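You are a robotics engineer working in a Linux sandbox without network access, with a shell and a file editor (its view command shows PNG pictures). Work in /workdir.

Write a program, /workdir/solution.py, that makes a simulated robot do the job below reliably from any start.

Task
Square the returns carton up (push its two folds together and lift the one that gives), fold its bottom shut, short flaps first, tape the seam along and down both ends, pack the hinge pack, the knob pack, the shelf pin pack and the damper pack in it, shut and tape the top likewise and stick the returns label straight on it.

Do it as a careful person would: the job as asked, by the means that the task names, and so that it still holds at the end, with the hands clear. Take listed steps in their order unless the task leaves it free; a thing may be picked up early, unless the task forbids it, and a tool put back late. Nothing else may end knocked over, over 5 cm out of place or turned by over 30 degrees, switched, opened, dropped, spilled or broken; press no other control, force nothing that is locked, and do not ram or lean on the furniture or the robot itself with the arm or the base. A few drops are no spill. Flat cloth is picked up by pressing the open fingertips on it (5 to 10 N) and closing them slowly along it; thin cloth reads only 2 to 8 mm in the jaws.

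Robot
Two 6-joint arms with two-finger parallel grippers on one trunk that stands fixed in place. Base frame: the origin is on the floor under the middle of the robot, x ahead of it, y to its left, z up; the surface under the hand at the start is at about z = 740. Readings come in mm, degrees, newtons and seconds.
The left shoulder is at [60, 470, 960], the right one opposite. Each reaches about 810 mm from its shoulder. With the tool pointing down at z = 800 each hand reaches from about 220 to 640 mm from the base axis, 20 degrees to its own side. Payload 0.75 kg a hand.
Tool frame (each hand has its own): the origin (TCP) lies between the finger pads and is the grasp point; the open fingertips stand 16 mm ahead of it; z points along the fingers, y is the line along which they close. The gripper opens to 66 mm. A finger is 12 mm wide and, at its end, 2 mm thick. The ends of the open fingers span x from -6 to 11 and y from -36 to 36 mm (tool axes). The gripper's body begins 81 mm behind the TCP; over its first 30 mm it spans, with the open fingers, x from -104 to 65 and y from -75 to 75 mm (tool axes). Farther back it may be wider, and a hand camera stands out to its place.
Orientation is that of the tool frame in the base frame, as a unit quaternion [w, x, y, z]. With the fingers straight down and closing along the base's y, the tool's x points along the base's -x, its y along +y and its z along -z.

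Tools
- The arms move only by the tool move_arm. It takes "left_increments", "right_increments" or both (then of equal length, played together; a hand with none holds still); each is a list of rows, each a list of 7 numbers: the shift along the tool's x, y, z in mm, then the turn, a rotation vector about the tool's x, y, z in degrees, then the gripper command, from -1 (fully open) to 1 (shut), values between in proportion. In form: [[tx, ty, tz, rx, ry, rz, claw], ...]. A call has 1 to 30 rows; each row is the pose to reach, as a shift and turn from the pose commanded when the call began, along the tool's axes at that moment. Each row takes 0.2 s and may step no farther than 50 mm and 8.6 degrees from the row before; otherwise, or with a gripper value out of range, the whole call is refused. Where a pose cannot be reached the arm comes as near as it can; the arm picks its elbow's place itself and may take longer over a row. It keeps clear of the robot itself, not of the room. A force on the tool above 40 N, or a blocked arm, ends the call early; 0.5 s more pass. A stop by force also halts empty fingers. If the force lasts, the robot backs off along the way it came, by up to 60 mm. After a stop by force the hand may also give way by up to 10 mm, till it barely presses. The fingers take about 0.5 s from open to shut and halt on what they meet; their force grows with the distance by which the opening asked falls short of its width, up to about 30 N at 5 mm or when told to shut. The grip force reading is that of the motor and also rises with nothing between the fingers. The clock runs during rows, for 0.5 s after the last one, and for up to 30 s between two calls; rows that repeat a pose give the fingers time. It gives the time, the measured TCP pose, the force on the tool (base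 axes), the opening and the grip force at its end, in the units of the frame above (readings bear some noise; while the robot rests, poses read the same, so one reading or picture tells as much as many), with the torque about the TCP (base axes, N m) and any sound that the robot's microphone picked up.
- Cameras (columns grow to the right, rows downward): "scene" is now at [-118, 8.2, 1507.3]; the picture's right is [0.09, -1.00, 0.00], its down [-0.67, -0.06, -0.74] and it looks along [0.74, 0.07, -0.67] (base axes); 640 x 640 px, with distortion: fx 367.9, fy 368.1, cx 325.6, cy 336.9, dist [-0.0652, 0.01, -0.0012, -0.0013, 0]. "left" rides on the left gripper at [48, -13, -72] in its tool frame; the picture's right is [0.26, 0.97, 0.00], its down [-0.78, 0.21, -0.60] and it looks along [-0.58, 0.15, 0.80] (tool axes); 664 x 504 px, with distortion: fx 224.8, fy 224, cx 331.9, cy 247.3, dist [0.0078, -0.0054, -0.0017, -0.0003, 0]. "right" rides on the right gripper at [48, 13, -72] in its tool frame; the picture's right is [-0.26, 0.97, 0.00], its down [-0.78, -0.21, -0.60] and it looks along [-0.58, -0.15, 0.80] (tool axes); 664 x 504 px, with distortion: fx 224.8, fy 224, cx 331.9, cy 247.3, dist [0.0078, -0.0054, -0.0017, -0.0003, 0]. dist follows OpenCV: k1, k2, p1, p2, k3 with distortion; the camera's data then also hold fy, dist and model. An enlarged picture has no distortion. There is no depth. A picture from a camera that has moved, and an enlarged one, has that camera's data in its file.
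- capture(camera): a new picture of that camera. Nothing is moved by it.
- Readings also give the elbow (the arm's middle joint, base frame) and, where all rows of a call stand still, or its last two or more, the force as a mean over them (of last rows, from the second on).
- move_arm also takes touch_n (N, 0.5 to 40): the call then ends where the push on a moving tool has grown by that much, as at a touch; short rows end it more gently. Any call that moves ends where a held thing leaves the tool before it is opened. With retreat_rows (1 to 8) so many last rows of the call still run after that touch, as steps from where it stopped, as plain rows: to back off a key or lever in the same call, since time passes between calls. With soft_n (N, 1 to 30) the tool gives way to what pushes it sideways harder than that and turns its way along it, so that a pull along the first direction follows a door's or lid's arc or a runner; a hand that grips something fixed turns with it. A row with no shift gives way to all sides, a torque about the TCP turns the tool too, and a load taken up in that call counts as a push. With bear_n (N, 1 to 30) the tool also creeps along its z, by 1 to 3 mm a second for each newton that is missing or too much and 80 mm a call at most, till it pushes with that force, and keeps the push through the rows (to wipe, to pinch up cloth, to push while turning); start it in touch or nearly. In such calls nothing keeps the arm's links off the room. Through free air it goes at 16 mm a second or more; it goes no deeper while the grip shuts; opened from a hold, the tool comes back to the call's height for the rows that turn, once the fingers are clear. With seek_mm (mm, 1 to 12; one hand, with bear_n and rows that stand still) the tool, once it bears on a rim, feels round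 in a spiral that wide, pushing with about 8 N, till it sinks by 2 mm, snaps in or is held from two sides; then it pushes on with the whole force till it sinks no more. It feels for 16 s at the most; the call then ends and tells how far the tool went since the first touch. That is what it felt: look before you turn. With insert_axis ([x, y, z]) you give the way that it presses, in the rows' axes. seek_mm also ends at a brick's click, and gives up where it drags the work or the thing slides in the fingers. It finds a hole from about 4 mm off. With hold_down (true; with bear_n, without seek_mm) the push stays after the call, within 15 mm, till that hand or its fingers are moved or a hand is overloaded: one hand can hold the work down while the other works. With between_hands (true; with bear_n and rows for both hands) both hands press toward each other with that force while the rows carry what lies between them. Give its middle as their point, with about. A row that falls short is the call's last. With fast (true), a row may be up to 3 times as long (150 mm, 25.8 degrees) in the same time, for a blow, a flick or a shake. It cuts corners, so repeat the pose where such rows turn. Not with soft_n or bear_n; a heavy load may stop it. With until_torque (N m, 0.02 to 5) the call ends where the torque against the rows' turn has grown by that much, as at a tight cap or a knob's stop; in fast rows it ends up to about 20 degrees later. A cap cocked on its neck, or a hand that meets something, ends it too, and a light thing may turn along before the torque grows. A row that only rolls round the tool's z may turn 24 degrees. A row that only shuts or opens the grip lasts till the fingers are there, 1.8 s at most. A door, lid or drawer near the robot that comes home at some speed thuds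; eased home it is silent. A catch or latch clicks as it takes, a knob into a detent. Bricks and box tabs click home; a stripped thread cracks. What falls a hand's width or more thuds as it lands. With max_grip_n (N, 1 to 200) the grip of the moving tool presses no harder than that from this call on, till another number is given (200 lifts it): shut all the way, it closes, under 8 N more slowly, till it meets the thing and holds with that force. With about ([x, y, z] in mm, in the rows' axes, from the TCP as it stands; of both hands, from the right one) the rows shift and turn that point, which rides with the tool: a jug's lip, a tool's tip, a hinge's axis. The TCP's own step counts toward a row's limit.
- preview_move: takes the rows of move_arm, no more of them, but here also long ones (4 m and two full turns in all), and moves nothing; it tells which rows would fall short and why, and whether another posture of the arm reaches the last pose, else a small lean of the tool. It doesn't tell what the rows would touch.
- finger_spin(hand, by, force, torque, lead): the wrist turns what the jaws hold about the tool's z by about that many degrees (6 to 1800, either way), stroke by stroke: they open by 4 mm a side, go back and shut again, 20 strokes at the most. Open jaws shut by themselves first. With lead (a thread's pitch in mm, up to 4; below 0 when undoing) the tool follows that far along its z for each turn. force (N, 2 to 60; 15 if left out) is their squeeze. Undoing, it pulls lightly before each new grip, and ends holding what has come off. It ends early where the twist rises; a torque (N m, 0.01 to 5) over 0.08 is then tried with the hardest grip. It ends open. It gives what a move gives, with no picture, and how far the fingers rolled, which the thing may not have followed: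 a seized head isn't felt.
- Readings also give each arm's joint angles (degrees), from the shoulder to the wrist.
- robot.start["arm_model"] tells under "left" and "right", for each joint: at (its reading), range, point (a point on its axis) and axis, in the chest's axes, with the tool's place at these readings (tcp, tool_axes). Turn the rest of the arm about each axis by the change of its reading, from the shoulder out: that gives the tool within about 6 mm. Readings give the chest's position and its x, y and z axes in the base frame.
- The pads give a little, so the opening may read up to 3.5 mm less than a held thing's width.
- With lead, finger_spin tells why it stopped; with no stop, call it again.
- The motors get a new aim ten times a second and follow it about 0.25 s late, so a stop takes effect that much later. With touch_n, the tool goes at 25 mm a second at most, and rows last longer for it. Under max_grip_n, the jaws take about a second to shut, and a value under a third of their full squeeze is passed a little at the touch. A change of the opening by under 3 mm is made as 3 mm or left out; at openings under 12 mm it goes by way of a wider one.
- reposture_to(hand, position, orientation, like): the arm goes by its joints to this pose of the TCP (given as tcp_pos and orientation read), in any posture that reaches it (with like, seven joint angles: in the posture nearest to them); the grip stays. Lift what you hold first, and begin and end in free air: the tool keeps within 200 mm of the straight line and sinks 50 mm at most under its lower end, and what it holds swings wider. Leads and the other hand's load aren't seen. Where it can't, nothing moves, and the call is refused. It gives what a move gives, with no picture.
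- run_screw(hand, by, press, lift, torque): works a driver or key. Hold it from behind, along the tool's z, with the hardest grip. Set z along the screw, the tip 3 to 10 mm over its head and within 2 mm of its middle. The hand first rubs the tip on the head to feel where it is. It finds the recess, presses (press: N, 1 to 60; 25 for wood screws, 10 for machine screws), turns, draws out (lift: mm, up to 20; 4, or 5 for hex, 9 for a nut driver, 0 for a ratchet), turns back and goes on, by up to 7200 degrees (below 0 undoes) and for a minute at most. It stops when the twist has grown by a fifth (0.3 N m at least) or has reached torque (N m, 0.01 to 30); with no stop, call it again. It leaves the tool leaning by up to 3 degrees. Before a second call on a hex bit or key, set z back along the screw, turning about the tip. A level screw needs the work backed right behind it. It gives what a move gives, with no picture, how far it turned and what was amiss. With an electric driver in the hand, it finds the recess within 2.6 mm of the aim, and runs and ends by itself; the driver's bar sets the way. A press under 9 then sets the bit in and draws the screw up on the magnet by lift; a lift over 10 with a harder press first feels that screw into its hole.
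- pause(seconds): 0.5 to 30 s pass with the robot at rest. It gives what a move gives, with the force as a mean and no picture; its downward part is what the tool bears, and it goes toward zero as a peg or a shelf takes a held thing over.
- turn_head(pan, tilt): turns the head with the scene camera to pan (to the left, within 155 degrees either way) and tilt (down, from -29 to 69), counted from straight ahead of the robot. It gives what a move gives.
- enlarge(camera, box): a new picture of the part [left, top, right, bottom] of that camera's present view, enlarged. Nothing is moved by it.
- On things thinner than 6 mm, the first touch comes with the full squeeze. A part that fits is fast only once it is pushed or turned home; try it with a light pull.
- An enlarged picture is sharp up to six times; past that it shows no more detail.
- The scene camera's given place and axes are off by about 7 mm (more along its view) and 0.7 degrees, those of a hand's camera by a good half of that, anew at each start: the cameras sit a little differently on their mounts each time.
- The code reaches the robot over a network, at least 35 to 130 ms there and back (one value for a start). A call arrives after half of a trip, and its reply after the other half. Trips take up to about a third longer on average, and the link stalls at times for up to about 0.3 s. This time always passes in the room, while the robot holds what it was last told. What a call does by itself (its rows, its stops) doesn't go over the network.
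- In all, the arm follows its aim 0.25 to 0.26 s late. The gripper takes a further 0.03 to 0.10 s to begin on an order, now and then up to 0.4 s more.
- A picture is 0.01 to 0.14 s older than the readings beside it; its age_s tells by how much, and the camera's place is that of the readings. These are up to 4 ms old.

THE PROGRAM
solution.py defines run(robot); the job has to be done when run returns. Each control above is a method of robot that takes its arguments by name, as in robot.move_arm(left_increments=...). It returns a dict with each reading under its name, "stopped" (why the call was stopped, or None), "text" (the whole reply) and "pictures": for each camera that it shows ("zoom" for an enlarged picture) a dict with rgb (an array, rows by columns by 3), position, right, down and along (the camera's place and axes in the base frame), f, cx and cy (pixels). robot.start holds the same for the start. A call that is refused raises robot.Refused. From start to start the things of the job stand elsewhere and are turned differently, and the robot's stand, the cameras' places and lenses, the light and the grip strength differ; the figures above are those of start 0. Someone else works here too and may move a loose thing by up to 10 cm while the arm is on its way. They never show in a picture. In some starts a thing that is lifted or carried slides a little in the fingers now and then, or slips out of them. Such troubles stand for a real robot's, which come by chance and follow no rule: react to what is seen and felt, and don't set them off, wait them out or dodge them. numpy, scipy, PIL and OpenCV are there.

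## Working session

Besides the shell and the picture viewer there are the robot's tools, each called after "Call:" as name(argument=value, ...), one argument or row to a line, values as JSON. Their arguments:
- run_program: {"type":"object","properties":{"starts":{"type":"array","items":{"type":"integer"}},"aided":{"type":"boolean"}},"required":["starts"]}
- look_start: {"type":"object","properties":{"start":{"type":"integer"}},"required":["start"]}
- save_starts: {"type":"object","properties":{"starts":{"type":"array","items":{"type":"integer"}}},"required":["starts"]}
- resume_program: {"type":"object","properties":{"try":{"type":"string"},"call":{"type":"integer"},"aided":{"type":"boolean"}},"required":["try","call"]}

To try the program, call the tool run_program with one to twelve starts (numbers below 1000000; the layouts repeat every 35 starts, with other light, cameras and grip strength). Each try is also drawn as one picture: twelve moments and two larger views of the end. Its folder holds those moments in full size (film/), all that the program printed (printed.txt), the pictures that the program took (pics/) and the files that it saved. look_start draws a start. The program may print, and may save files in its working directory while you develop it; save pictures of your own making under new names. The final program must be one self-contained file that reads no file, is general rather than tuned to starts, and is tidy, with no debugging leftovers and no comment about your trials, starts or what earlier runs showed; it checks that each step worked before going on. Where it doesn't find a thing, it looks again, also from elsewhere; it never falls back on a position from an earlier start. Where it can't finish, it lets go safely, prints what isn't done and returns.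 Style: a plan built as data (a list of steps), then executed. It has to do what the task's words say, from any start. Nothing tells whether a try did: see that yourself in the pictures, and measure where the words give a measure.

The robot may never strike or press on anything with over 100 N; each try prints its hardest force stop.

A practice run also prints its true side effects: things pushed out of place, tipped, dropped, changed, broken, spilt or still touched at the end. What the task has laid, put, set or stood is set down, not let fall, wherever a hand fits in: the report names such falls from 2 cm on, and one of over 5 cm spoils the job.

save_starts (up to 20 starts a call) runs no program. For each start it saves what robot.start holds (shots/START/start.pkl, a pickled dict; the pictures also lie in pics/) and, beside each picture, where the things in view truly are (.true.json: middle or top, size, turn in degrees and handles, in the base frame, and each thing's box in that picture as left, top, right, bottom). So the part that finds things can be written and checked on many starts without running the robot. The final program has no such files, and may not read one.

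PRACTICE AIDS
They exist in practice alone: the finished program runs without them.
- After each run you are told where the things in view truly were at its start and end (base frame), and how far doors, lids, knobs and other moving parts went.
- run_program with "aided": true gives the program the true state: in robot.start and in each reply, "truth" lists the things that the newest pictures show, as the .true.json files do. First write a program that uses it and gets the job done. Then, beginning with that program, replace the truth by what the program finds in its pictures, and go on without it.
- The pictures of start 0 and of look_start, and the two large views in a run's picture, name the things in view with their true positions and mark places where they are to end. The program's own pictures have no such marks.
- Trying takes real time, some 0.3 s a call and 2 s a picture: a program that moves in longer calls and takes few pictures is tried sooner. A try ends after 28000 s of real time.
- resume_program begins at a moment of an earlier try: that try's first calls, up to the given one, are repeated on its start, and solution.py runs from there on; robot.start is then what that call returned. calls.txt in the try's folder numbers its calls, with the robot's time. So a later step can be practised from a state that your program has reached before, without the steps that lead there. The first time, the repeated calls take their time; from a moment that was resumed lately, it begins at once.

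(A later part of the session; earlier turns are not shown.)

View /workdir/my/m.png

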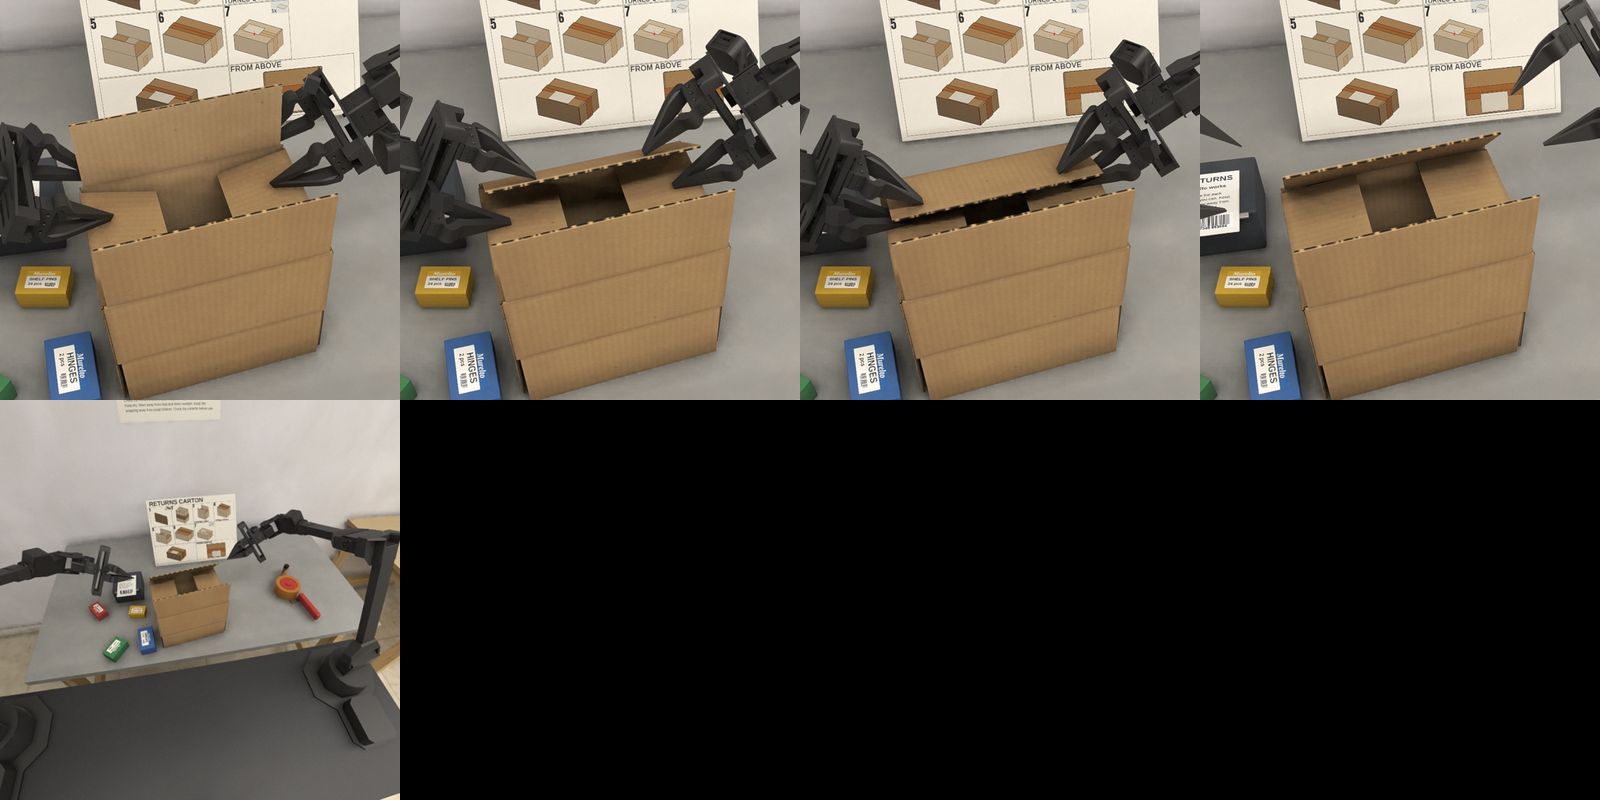

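```bash
cd /workdir && ls -la . prog dev && cat build.py && cat prog/00_geometry.py prog/10_arm.py
```

```text
.:
total 160
drwxr-xr-x 10 agent agent  4096 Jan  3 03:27 .
drwxr-xr-x 22 root  root   4096 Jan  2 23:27 ..
-rw-r--r--  1 agent agent   898 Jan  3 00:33 a1.py
-rw-r--r--  1 agent agent  1502 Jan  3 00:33 a2.py
-rw-r--r--  1 agent agent  1719 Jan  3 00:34 a3.py
-rw-r--r--  1 agent agent   766 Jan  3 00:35 a4.py
-rw-r--r--  1 agent agent   818 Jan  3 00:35 a5.py
-rw-r--r--  1 agent agent  1692 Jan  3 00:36 a6.py
-rw-r--r--  1 agent agent  1737 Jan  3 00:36 a7.py
-rw-r--r--  1 agent agent  2194 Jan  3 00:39 a8.py
-rw-r--r--  1 agent agent   851 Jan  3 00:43 build.py
drwxr-xr-x  2 agent agent  4096 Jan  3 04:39 dev
-rw-r--r--  1 agent agent  2622 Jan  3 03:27 dry.py
-rw-r--r--  1 agent agent  1242 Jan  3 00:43 lab.py
-rwxr-xr-x  1 agent agent   343 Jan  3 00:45 last.sh
-rw-r--r--  1 agent agent   377 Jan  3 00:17 mk.py
-rw-r--r--  1 agent agent   509 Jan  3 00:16 mont.py
drwxr-xr-x  2 agent agent  4096 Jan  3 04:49 my
-rw-r--r--  1 agent agent  2236 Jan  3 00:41 pick_views.py
drwxr-xr-x  2 agent agent  4096 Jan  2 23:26 pics
drwxr-xr-x  2 agent agent  4096 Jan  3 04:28 prog
drwxr-xr-x 48 agent agent  4096 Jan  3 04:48 runs
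drwxr-xr-x 37 agent agent  4096 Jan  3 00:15 shots
-rw-r--r--  1 agent agent 54031 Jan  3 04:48 solution.py
drwxr-xr-x  2 agent agent  4096 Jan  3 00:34 src
drwxr-xr-x  3 agent agent  4096 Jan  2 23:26 start0
-rw-r--r--  1 agent agent  3488 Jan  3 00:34 tools.py

dev:
total 100
drwxr-xr-x  2 agent agent 4096 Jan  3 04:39 .
drwxr-xr-x 10 agent agent 4096 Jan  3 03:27 ..
-rw-r--r--  1 agent agent 3584 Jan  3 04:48 c0.py
-rw-r--r--  1 agent agent 1293 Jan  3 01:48 f1.py
-rw-r--r--  1 agent agent 1072 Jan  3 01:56 f2.py
-rw-r--r--  1 agent agent 1117 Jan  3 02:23 f3.py
-rw-r--r--  1 agent agent 1106 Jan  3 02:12 f4.py
-rw-r--r--  1 agent agent 2405 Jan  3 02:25 f5.py
-rw-r--r--  1 agent agent 2420 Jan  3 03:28 f6.py
-rw-r--r--  1 agent agent  730 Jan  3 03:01 f7.py
-rw-r--r--  1 agent agent  916 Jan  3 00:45 g1.py
-rw-r--r--  1 agent agent 1568 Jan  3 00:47 g2.py
-rw-r--r--  1 agent agent  660 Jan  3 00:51 g3.py
-rw-r--r--  1 agent agent 5744 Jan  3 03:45 harness.py
-rw-r--r--  1 agent agent 2290 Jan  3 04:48 k1.py
-rw-r--r--  1 agent agent 1900 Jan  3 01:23 s1.py
-rw-r--r--  1 agent agent 1533 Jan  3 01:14 s2.py
-rw-r--r--  1 agent agent 1711 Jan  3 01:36 s3.py
-rw-r--r--  1 agent agent  692 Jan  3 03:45 t0.py
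-rw-r--r--  1 agent agent  798 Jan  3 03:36 t1.py
-rw-r--r--  1 agent agent 2039 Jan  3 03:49 t2.py
-rw-r--r--  1 agent agent 1234 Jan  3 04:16 t3.py
-rw-r--r--  1 agent agent 1569 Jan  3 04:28 t4.py
-rw-r--r--  1 agent agent 1868 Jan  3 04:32 t5.py

prog:
total 52
drwxr-xr-x  2 agent agent  4096 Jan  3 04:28 .
drwxr-xr-x 10 agent agent  4096 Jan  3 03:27 ..
-rw-r--r--  1 agent agent  4092 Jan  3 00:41 00_geometry.py
-rw-r--r--  1 agent agent  7982 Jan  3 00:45 10_arm.py
-rw-r--r--  1 agent agent 10217 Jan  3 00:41 20_vision.py
-rw-r--r--  1 agent agent  3404 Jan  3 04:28 30_things.py
-rw-r--r--  1 agent agent 11303 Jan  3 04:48 40_rig.py
-rw-r--r--  1 agent agent   406 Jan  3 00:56 50_job.py
"""build.py            -> final solution
   build.py EXP [RUN[:start] MARK] -> development solution"""
import sys,glob,base64,zlib,pickletools
src='\n\n'.join(open(f).read() for f in sorted(glob.glob('/workdir/prog/*.py')))
if len(sys.argv)>1:
    state=None
    if len(sys.argv)>2:
        r=sys.argv[2].split(':'); d=glob.glob(f'/workdir/runs/{int(r[0]):03d}_start'+(r[1] if len(r)>1 else '*'))[0]
        raw=open(f'{d}/mark_{sys.argv[3]}.pkl','rb').read(); state=base64.b64encode(zlib.compress(raw))
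        print('try',d.split('/')[-1],'call',next(a for o,a,_ in pickletools.genops(raw) if o.name.startswith('BININT')))
    src+=open('/workdir/dev/harness.py').read()+f'\nSTATE={state!r}\n'+''.join(open(f'/workdir/dev/{e}.py').read() for e in sys.argv[1].split('+'))
compile(src,'solution.py','exec')
open('/workdir/solution.py','w').write(src)
"""Erects, tapes, packs, closes and labels a returns carton with two soft arms.

Lengths are in mm, angles in degrees and forces in N; places are in the base
frame unless a name says otherwise.  The job is the list of steps in PLAN, at
the end of the file.
"""
import cv2
import numpy as np
from scipy.optimize import least_squares
from scipy.spatial.transform import Rotation


class Trouble(Exception):
    """A step did not have the effect that it should have."""


class Unreachable(Trouble):
    """An arm cannot take a pose, or finds no clear way to it."""


# ------------------------------------------------------------------ geometry

X, Y, Z = np.eye(3)
TABLE = 740.0
CUBE = np.array([(x, y, z) for x in (-.5, .5) for y in (-.5, .5) for z in (-.5, .5)])


def vec(*numbers):
    return np.array(numbers, float)


def norm(v):
    return np.linalg.norm(v, axis=-1)


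def unit(v):
    return np.asarray(v, float) / norm(v)


def sin(degrees):
    return np.sin(np.radians(degrees))


def cos(degrees):
    return np.cos(np.radians(degrees))


def angle_of(x, y):
    return np.degrees(np.arctan2(y, x))


def wrap(degrees, period=360):
    return (degrees + period / 2) % period - period / 2


def turn(rotation_vector):
    """Rotation matrix of a rotation vector."""
    return cv2.Rodrigues(np.radians(np.asarray(rotation_vector, float)))[0]


def turn_of(matrix):
    """Rotation vector of a rotation matrix."""
    return np.degrees(Rotation.from_matrix(matrix).as_rotvec())


def axes(z, x=None, y=None):
    """Rotation matrix with this z axis, and its x or y axis as near as can be to the one given."""
    z = unit(z)
    x = unit(np.cross(np.cross(z, x) if y is None else y, z))
    return np.column_stack([x, np.cross(z, x), z])


class Pose:
    """A place p and a rotation R.  pose @ other chains poses, pose @ points maps points."""

    def __init__(self, p=(0, 0, 0), R=np.eye(3)):
        self.p, self.R = np.array(p, float), np.array(R, float)

    def __matmul__(self, other):
        if isinstance(other, Pose):
            return Pose(self @ other.p, self.R @ other.R)
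        return self.p + np.asarray(other, float) @ self.R.T

    def __add__(self, shift):
        return Pose(self.p + shift, self.R)

    def __sub__(self, shift):
        return Pose(self.p - shift, self.R)

    @property
    def inverse(self):
        return Pose(-self.p @ self.R, self.R.T)

    @property
    def yaw(self):
        return angle_of(*self.R[:2, 0])

    def nudged(self, change):
        """Shifted by change[:3] and turned by change[3:], in its own axes."""
        return self @ Pose(change[:3], turn(change[3:]))

    def slid(self, change):
        """Shifted by change[:2] over the table and turned by change[2] about the vertical."""
        return Pose(self.p + (change[0], change[1], 0), turn(change[2] * Z) @ self.R)

    def swung(self, rotation_vector, about):
        """Turned about an axis through the point `about`."""
        R = turn(rotation_vector)
        return Pose(about + R @ (self.p - about), R @ self.R)

    def toward(self, other, share):
        return Pose(self.p + share * (other.p - self.p), self.R @ turn(share * turn_of(self.R.T @ other.R)))


def placing(point, at, R):
    """The pose with rotation R that brings its own `point` to the place `at`."""
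    return Pose(np.asarray(at, float) - R @ np.asarray(point, float), R)


def block(centre, size):
    """Corners of a box."""
    return np.asarray(centre, float) + CUBE * size


def drum(centre, radius, height, sides=24):
    """Corners of a prism that stands for an upright cylinder."""
    around = np.arange(sides) * 360 / sides
    rim = radius * np.column_stack([cos(around), sin(around), 0 * around])
    return np.asarray(centre, float) + np.vstack([rim - Z * height / 2, rim + Z * height / 2])


def box_distance(box, points):
    """Signed distance of points from a box, given as (pose of its middle, size)."""
    pose, size = box
    beyond = np.abs((points - pose.p) @ pose.R) - np.asarray(size) / 2
    return norm(np.maximum(beyond, 0)) + np.minimum(beyond.max(-1), 0)
# ---------------------------------------------------------------------- arms

HANDS = ("left", "right")
OPEN = 66.0
TIP = vec(3, 0, 15.5)  # the end of the shut fingers, in the tool frame
LINKS = [vec(0, 0, 0), vec(59.55, 0, 300), vec(0, 0, 200), vec(0, 0, 100), vec(0, 0, 104.7), vec(0, 0, 95.1)]
LIMITS = np.array([(-175, 175), (-104, 70), (16, 178), (-175, 175), (-105, 126), (-175, 175)], float)
LINK_WEIGHTS = [(1, vec(21, 0, 226), 7.7), (2, vec(0, 0, 106), 3.1), (3, vec(0, 0, 51), 4.0),
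                (4, vec(0, 0, 47), 1.1), (5, vec(-12, 0, -15), 5.9)]
STIFFNESS = vec(1.08, 4.7, 4.0, 1.35, 1.5, 0.5)  # N m for each degree that a joint is off its aim
REST = vec(0, -15, 95, 0, 90, 0)  # a posture that leaves the table free


def joint_turns(axis, degrees):
    """Rotation matrices about the y or z axis for an array of angles."""
    i, j = (0, 1) if axis == 2 else (2, 0)
    R = np.zeros(np.shape(degrees) + (3, 3))
    R[..., axis, axis] = 1
    R[..., i, i] = R[..., j, j] = cos(degrees)
    R[..., j, i] = sin(degrees)
    R[..., i, j] = -R[..., j, i]
    return R


class Arm:
    """One arm: its kinematics, what its readings are off by, and what it was last told.

    Joint angles are always as the motors read them; poses are where the tool truly is.
    """

    def __init__(self, name):
        self.name = name
        self.side = 1 if name == "right" else -1
        self.shoulder = vec(60, -470 * self.side, 960)
        self.error = np.zeros(12)  # joint zeros, then shift and turn of the shoulder
        self.camera = None  # pose of the hand's camera in the tool frame
        self.joints = REST  # as last read
        self.goal = REST  # where they should be
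        self.aim = REST  # what the motors were told, to get them there
        self.drift = np.zeros(6)  # the way that each joint last went, from -1 to 1
        self.effort = np.zeros(6)  # joint torques with which the tool is pressing
        self.opening = OPEN
        self.load = None  # (weight, its place in the tool frame)
        self.carried = np.zeros((0, 4))  # balls around what the hand holds, in the tool frame

    def chain(self, q):
        """Joint places (the last is the TCP), joint axes and link rotations for postures q."""
        places, joint_axes, links = [self.shoulder + 0 * q[..., :3]], [], []
        R = np.eye(3)
        for k, axis in enumerate((2, 1, 1, 2, 1, 2)):
            sign = self.side if axis == 2 else 1
            R = R @ joint_turns(axis, sign * q[..., k])
            joint_axes.append(sign * R[..., axis])
            links.append(R)
            places.append(places[-1] + R @ LINKS[k])
        return np.array(places), np.array(joint_axes), links

    def nominal(self, q):
        places, _, links = self.chain(q)
        return Pose(places[-1], links[-1])

    def footing(self, error):
        return placing(self.shoulder, self.shoulder + error[6:9], turn(error[9:]))

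    def pose_at(self, q, error=None):
        error = self.error if error is None else error
        return self.footing(error) @ self.nominal(q + error[:6])

    @property
    def pose(self):
        return self.pose_at(self.joints)

    @property
    def target(self):
        return self.pose_at(self.goal)

    def nominal_postures(self, pose):
        """The two wrist postures that give a pose; none if it is too far off."""
        wrist = pose.p - pose.R[:, 2] * (LINKS[4][2] + LINKS[5][2]) - self.shoulder
        upper, fore, span = norm(LINKS[1]), LINKS[2][2] + LINKS[3][2], norm(wrist)
        if not 20 < span < upper + fore:
            return []
        crook = angle_of(LINKS[1][2], LINKS[1][0])
        waist = angle_of(*wrist[:2])
        lift = np.degrees(np.arccos((upper ** 2 + span ** 2 - fore ** 2) / (2 * upper * span)))
        shoulder = angle_of(wrist[2], norm(wrist[:2])) - lift - crook
        elbow = 180 + crook - np.degrees(np.arccos((upper ** 2 + fore ** 2 - span ** 2) / (2 * upper * fore)))
        M = (turn(waist * Z) @ turn((shoulder + elbow) * Y)).T @ pose.R
        roll, spin = angle_of(M[0, 2], M[1, 2]), angle_of(-M[2, 0], M[2, 1])
        bend = angle_of(M[2, 2], norm(M[:2, 2]))
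        return [vec(self.side * waist, shoulder, elbow, self.side * wrap(roll + flip), sign * bend,
                    self.side * wrap(spin + flip)) for flip, sign in ((0, 1), (180, -1))]

    def postures(self, pose, margin=3):
        """The postures within the joints' ranges that bring the tool to a pose."""
        found = [q - self.error[:6] for q in self.nominal_postures(self.footing(self.error).inverse @ pose)]
        return [q for q in found if np.all((q > LIMITS[:, 0] + margin) & (q < LIMITS[:, 1] - margin))]

    def posture(self, pose, near):
        found = self.postures(pose)
        if not found:
            raise Unreachable(f"the {self.name} hand cannot reach {pose.p.round()}")
        return min(found, key=lambda q: np.abs(q - near).sum())

    def track(self, q, poses):
        """Postures, close together, that take the tool from posture q straight through the poses."""
        way = [q]
        for pose in poses:
            start = self.pose_at(way[-1])
            count = int(max(norm(pose.p - start.p) / 12, norm(turn_of(start.R.T @ pose.R)) / 4)) + 1
            for k in range(count):
                way.append(self.posture(start.toward(pose, (k + 1) / count), way[-1]))
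                if np.abs(way[-1] - way[-2]).max() > 35:
                    raise Unreachable(f"the {self.name} wrist would have to flip on the way")
        return np.array(way)

    def torques(self, q, force, at):
        """Joint torques of a force on the tool point `at`."""
        places, joint_axes, links = self.chain(q)
        return np.cross(joint_axes, places[-1] + links[-1] @ at - places[:-1]) @ force / 1000

    def lag(self, q, drift):
        """How far weight and friction keep the joints off their aim."""
        places, joint_axes, links = self.chain(q)
        own = np.zeros(6)
        for k, point, weight in LINK_WEIGHTS:
            lever = np.cross(joint_axes, places[k] + links[k] @ point - places[:-1])
            own[:k + 1] -= weight * lever[:k + 1, 2] / 1000
        extra = self.torques(q, -self.load[0] * Z, self.load[1]) if self.load else np.zeros(6)
        sag = vec(0, .26, 0, 0, 0, 0) + vec(0, .12, .12, .75, .2, .5) * own + extra / STIFFNESS
        friction = vec(.12, .29, .1, .13, .12, .18) + vec(0, .08, .08, .15, .1, 0) * np.abs(own + extra)
        return sag - drift * friction

    def hand_balls(self, opening):
        """Balls (x, y, z, radius) that cover the hand and what it holds, in the tool frame."""
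        fingers = [(x, side * (opening / 2 + y), z, r) for side in (-1, 1)
                   for x, y, z, r in ((3, 1, 11, 4.5), (2, 4, -2, 8), (0, 8, -19, 13), (0, 13, -40, 17), (0, 13, -65, 18))]
        rail = [(x, y, -98, 18) for x in (-16, 16) for y in (-52, -26, 0, 26, 52)]
        rest = [(51, 13 * self.side, -76, 14), (-79, 0, -106, 29), (-45, 0, -115, 18),
                (0, 0, -135, 30), (0, 0, -168, 32), (0, 0, -200, 40)]
        return np.vstack([fingers + rail + rest, self.carried])

    def balls(self, q, opening=None):
        """Centres (for each posture in q) and radii of balls that cover the hand and the forearm."""
        places, _, links = self.chain(np.atleast_2d(q) + self.error[:6])
        hand = self.hand_balls(self.opening if opening is None else opening)
        along = np.linspace(0, .88, 8)[:, None]
        centres = np.concatenate([places[-1][:, None] + hand[:, :3] @ links[-1].transpose(0, 2, 1),
                                  places[2][:, None] * (1 - along) + places[4][:, None] * along], axis=1)
        return self.footing(self.error) @ centres, np.r_[hand[:, 3], np.full(len(along), 36)]


class Press:
    """A waypoint at which the tool's point `at` is also to press with a force."""

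    def __init__(self, pose, force, at=TIP):
        self.pose, self.force, self.at = pose, np.asarray(force, float), at
```

```bash
cd /workdir && cat prog/20_vision.py prog/30_things.py
```

```text
# -------------------------------------------------------------------- vision

COLOURS = {  # hue from, hue to, saturation from, saturation to; after white balance
    "card": (24, 38, .23, .6), "tape": (22, 35, .57, 1), "brown": (20, 38, .23, 1), "warm": (-12, 36, .36, 1),
    "yellow": (37, 50, .4, 1), "red": (-12, 14, .36, 1), "green": (115, 150, .22, 1), "blue": (205, 226, .32, 1),
}


class View:
    """A picture with its camera.  Shapes are lists of convex solids, each an array of corners."""

    def __init__(self, picture, balance=None):
        frame = np.column_stack([picture["right"], picture["down"], picture["along"]])
        self.told = self.pose = Pose(picture["position"], Rotation.from_matrix(frame).as_matrix())
        self.lens = np.array([[picture["f"], 0, picture["cx"]],
                              [0, picture.get("fy", picture["f"]), picture["cy"]], [0, 0, 1]])
        self.distortion = np.array(picture.get("dist", np.zeros(5)), float)
        self.rgb = picture["rgb"]
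        self.balance = self.grey() if balance is None else balance
        even = cv2.GaussianBlur((self.rgb / self.balance / 255).astype(np.float32), (0, 0), .7)
        self.hue, self.saturation, self.value = cv2.split(cv2.cvtColor(even, cv2.COLOR_RGB2HSV))
        self.masks = {}

    def grey(self):
        """The camera's colour cast, from the many grey pixels."""
        pixels = self.rgb.reshape(-1, 3)[::7].astype(float)
        level = pixels.mean(1)
        plain = (level > 60) & (pixels.max(1) < 250) & (np.ptp(pixels, axis=1) < .3 * level)
        return np.median(pixels[plain] / level[plain, None], axis=0) if plain.sum() > 100 else np.ones(3)

    def mask(self, colour):
        """From 0 to 1 for each pixel: how far it has this colour."""
        if colour not in self.masks:
            if colour == "dark":
                found = (self.value < .27) & (self.saturation < .3) | (self.value < .1)
            else:
                first, last, pale, deep = COLOURS[colour]
                found = (((self.hue - first) % 360 < last - first) & (self.value > .1)
                         & (self.saturation > pale) & (self.saturation <= deep))
            self.masks[colour] = cv2.GaussianBlur(found.astype(np.float32), (0, 0), .8)
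        return self.masks[colour]

    def pixels(self, points):
        seen = (np.asarray(points, float) - self.pose.p) @ self.pose.R
        depth = np.maximum(seen[..., 2], 5)
        x, y = seen[..., 0] / depth, seen[..., 1] / depth
        k1, k2, p1, p2, _ = self.distortion
        r2 = np.minimum(x * x + y * y, 3.5)
        gain = 1 + k1 * r2 + k2 * r2 ** 2
        bent = np.stack([x * gain + 2 * p1 * x * y + p2 * (r2 + 2 * x * x),
                         y * gain + p1 * (r2 + 2 * y * y) + 2 * p2 * x * y], -1)
        return bent * self.lens.diagonal()[:2] + self.lens[:2, 2]

    def on_level(self, pixels, z):
        """Where the rays through these pixels meet the level z."""
        flat = cv2.undistortPoints(np.asarray(pixels, float).reshape(-1, 1, 2), self.lens, self.distortion)[:, 0]
        rays = np.column_stack([flat, np.ones(len(flat))]) @ self.pose.R.T
        return self.pose.p + rays * (z - self.pose.p[2]) / np.minimum(rays[:, 2:], -1e-3)

    @staticmethod
    def sample(image, pixels, outside=0.0):
        grid = np.clip(pixels, -1e4, 1e4).astype(np.float32).reshape(-1, pixels.shape[-2], 2)
        values = cv2.remap(image, grid[..., 0], grid[..., 1], cv2.INTER_LINEAR, borderValue=outside)
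        return values.reshape(pixels.shape[:-1])

    def silhouette(self, shape):
        image = np.zeros(self.value.shape, np.uint8)
        for solid in shape:
            corners = np.round(np.clip(self.pixels(solid), -5000, 5000) * 8).astype(np.int32)
            cv2.fillConvexPoly(image, cv2.convexHull(corners), 1, shift=3)
        return image > 0

    def outline(self, shape, step):
        """Points on a shape's outline: (the two corners they lie between, share, pixel, outward normal)."""
        corners = np.vstack(shape)
        at, depth = self.pixels(corners), (corners - self.pose.p) @ self.pose.R[:, 2]
        hulls, rows, first = [], [], 0
        for owner, solid in enumerate(shape):
            hull = first + cv2.convexHull(at[first:first + len(solid)].astype(np.float32), returnPoints=False).ravel()
            hulls.append(hull)
            first += len(solid)
            for a, b in zip(hull, np.roll(hull, -1)):
                count = min(int(norm(at[a] - at[b]) / step + .5), 60) if depth[hull].min() > 15 else 0
                rows += [(a, b, owner, (k + .5) / count) for k in range(count)]
        rows = np.array(rows).reshape(-1, 4)
        ends, owners, share = rows[:, :2].astype(int), rows[:, 2], rows[:, 3:]
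        pixel = self.pixels(corners[ends[:, 0]] * (1 - share) + corners[ends[:, 1]] * share)
        edge = at[ends[:, 1]] - at[ends[:, 0]]
        normal = edge[:, ::-1] * (1, -1) / norm(edge)[:, None]
        free = np.all((pixel > 3) & (pixel < np.array(self.value.shape[::-1]) - 4), axis=1)
        slot = 7 * self.lens[0, 0] / depth[ends].mean(1)[:, None]
        for owner, hull in enumerate(hulls):
            side = np.roll(at[hull], -1, 0) - at[hull]
            for beyond in (.5, slot):
                ray = (pixel + normal * beyond)[:, None] - at[hull]
                free &= (owners == owner) | np.any(ray[..., 0] * side[:, 1] >= ray[..., 1] * side[:, 0], axis=1)
        return ends[free], share[free], pixel[free], normal[free]

    def match(self, shape, colour, reach, step=6):
        """A shape's outline points, moved to the nearest edge of the colour; hidden ones are left out."""
        ends, share, pixel, normal = self.outline(shape, step)
        if not len(pixel):
            return ends, share, pixel, normal
        offsets = np.arange(-reach - 3, reach + 4.)
        line = pixel[:, None] + normal[:, None] * offsets[:, None]
        inside = self.sample(self.mask(colour), line)
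        hidden = self.sample(self.mask("dark"), line + 4 * normal[:, None], 1.0)
        edge = (inside[:, 1:-6] > .5) & (inside[:, 3:-4] >= .5) & (inside[:, 4:-3] < .5) & (inside[:, 7:] < .5)
        row, column = np.arange(len(pixel)), np.argmin(np.where(edge, np.abs(offsets[3:-4] + .5), 1e9), axis=1)
        good = edge[row, column] & (hidden[row, column + 3] < .3)
        before, after = inside[row, column + 3], inside[row, column + 4]
        offset = offsets[column + 3] + (before - .5) / np.maximum(before - after, 1e-3)
        return ends[good], share[good], (pixel + normal * offset[:, None])[good], normal[good]

    def misfit(self, shape, match):
        """Distances in pixels between a shape's outline and the edges matched to it."""
        ends, share, pixel, normal = match
        corners = np.vstack(shape)
        return ((self.pixels(corners[ends[:, 0]] * (1 - share) + corners[ends[:, 1]] * share) - pixel) * normal).sum(1)

    def blobs(self, colour, least=60):
        """Patches of a colour with their holes filled, the largest first."""
        found = cv2.morphologyEx((self.mask(colour) > .5).astype(np.uint8), cv2.MORPH_CLOSE, np.ones((3, 3)))
        outlines = cv2.findContours(found, cv2.RETR_EXTERNAL, cv2.CHAIN_APPROX_SIMPLE)[0]
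        return [cv2.drawContours(np.zeros_like(found), [outline], 0, 1, -1) > 0
                for outline in sorted(outlines, key=cv2.contourArea, reverse=True)[:12]
                if cv2.contourArea(outline) > least]


def fit_outlines(sights, spread, reaches=(16, 10, 6, 3), start=None):
    """Finds the numbers x for which the shapes lie on the edges that the pictures show.

    sights(x) lists (view, shape, colour) and may also move the views' cameras;
    spread tells how far from 0 each number is expected to be.
    Gives x, the number of edge points that fit, and how uncertain each number is.
    """
    spread = np.asarray(spread, float)
    x = np.zeros(len(spread)) if start is None else start
    for reach in reaches:
        matches = [view.match(shape, colour, reach) for view, shape, colour in sights(x)]
        scale = reach / 3

        def errors(trial):
            gaps = [view.misfit(shape, match) for (view, shape, _), match in zip(sights(trial), matches)]
            gaps = np.concatenate(gaps) / scale
            return np.r_[np.sign(gaps) * np.sqrt(np.log1p(gaps ** 2)), trial / spread]

        result = least_squares(errors, x, x_scale=spread, max_nfev=6, method="trf")
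        x = result.x
    doubt = np.sqrt(np.linalg.inv(result.jac.T @ result.jac).diagonal())
    return x, int(np.sum(np.abs(result.fun[:-len(x)]) < 1)), doubt


def moved(pose, shape):
    return [pose @ solid for solid in shape]


def find_on_table(view, shape, colour, rest, yaws, seed=None, anchor=(0, 0, 0)):
    """The pose of a thing that lies as `rest` does, but anywhere on the table; None if it isn't seen.

    Each patch of the colour `seed` is tried as the place of the thing's point `anchor`.
    """
    dark, best = view.mask("dark") > .5, (.6, None)
    patches = view.blobs(colour)
    for blob in view.blobs(seed) if seed else patches:
        place = view.on_level(np.argwhere(blob).mean(0)[::-1], (rest @ anchor)[2])[0]
        if not (100 < place[0] < 800 and -900 < place[1] < 700):
            continue
        guesses = [placing(anchor, place, turn(yaw * Z) @ rest.R) for yaw in yaws]
        shadows = [view.silhouette(moved(guess, shape)) for guess in guesses]
        if not .15 < blob.sum() / max(shadows[0].sum(), 1) < 2.5:
            continue

        def overlap(shadow):
            seen = np.any([blob] + [p for p in patches if (p & shadow).sum() > .5 * p.sum()], axis=0)
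            return (shadow & seen).sum() / ((shadow | seen).sum() - .7 * (shadow & dark & ~seen).sum())

        guess = guesses[np.argmax([overlap(shadow) for shadow in shadows])]
        wide = int(np.clip(np.sqrt(blob.sum()) / 5, 6, 40))
        change = fit_outlines(lambda x: [(view, moved(guess.slid(x), shape), colour)], (40, 40, 30),
                              (wide, wide, wide // 2, 4, 3))[0]
        score = overlap(view.silhouette(moved(guess.slid(change), shape)))
        if score > best[0]:
            best = score, guess.slid(change)
    return best[1]
# -------------------------------------------------------------------- things

# The carton's frame: origin in its middle, x along the long walls, z toward the end that is worked on.
LENGTH, WIDTH, HEIGHT, CARD, FLAP = 240.0, 170.0, 101.0, 3.6, 86.5
FLAT = 2.0  # the angle between the walls of the flat carton
LYING = axes(-X, x=-Y)  # on a long wall, with its bottom toward the robot

PACKS = {  # colour, size
    "hinge pack": ("blue", vec(95, 55, 38)),
    "knob pack": ("green", vec(80, 50, 36)),
    "shelf pin pack": ("yellow", vec(65, 45, 30)),
    "damper pack": ("red", vec(75, 45, 32)),
}

# The gun's frame: origin in the roller's middle, x from the handle to the nose, z along the roller.
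ROLLER, ROLL = 12.0, 54.3  # radii
ROLL_AT, HANDLE_AT, HANDLE = vec(-105, 58.3, 0), vec(-230, 31.5, 0), vec(129.4, 20.4, 30.6)
GUN_SHAPE = [np.vstack([block(HANDLE_AT, HANDLE - 5 * (1 - e)) for e in np.eye(3)]), drum(ROLL_AT, ROLL, 48)]
GUN_LEVEL = TABLE + 29

LABEL = vec(114, 76, .4)  # its x runs from the free end into the feeder
LABEL_LEVEL = TABLE + 75

FINGER = np.array([(-1.4, 0, 15.2), (8, 0, 15.2), (-1.4, 2, 15.2), (8, 2, 15.2),
                   (-14.3, 3.2, -22), (12, 3.2, -22), (-10, 17.6, -22), (15.8, 17.6, -22)]) + Y * OPEN / 2

FURNITURE = {
    "table": [(Pose((600, 0, TABLE - 100)), (1200, 2400, 200))],
    "stand": [(Pose((-130, 0, 770)), (610, 1400, 100))] + [(Pose((40, y, 880)), (190, 170, 200)) for y in (470, -470)],
}


def carton_shape(corner=90.0, upper=(0, 0, 0, 0), lower=(0, 0, 0, 0)):
    """Walls and flaps.  The walls go round from the one at -y; a flap's angle is 90 when it is shut."""
    slant = vec(cos(corner), sin(corner), 0)
    folds = [(a * LENGTH * X + b * WIDTH * slant) / 2 for a, b in ((-1, -1), (1, -1), (1, 1), (-1, 1))]
    shape = []
    for k, (start, end) in enumerate(zip(folds, folds[1:] + folds[:1])):
        wall = Pose((start + end) / 2, axes(Z, x=end - start)) @ Pose(-Y * CARD / 2)
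        length, height = norm(end - start), HEIGHT - 2 * CARD * (k % 2)
        shape.append(wall @ block((0, 0, 0), (length, CARD, height)))
        for up, fold in ((1, upper[k]), (-1, lower[k])):
            hinge = wall @ Pose(up * Z * height / 2, turn(-up * fold * X))
            shape.append(hinge @ block(up * Z * FLAP / 2, (length - 6, CARD, FLAP)))
    return shape


def lying_level(corner):
    """Height of the middle of a carton that lies on a long wall."""
    return TABLE + CARD + WIDTH / 2 * sin(corner)


LOOKS = {  # how find_on_table knows each thing
    "carton": dict(shape=carton_shape(FLAT), colour="card", rest=Pose(Z * lying_level(FLAT), LYING),
                   yaws=range(-80, 81, 10)),
    "tape gun": dict(shape=GUN_SHAPE, colour="warm", rest=Pose(Z * GUN_LEVEL), yaws=range(0, 360, 8),
                     seed="tape", anchor=ROLL_AT),
    **{name: dict(shape=[block((0, 0, 0), size)], colour=colour, rest=Pose(Z * (TABLE + size[2] / 2)),
                  yaws=range(0, 180, 15)) for name, (colour, size) in PACKS.items()},
}

BULKS = {  # boxes (middle, size) that cover each thing, in its own frame
    "tape gun": [(ROLL_AT, (104, 52, 54)), (ROLL_AT, (52, 104, 54)), (ROLL_AT, (82, 82, 54)),
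                 (HANDLE_AT, HANDLE), ((-25, 12, 0), (80, 52, 54))],
    "label": [((26, 0, -37.5), (122, 124, 76)), ((0, 0, -3), (116, 84, 8))],
    **{name: [((0, 0, 0), size)] for name, (_, size) in PACKS.items()},
}
```

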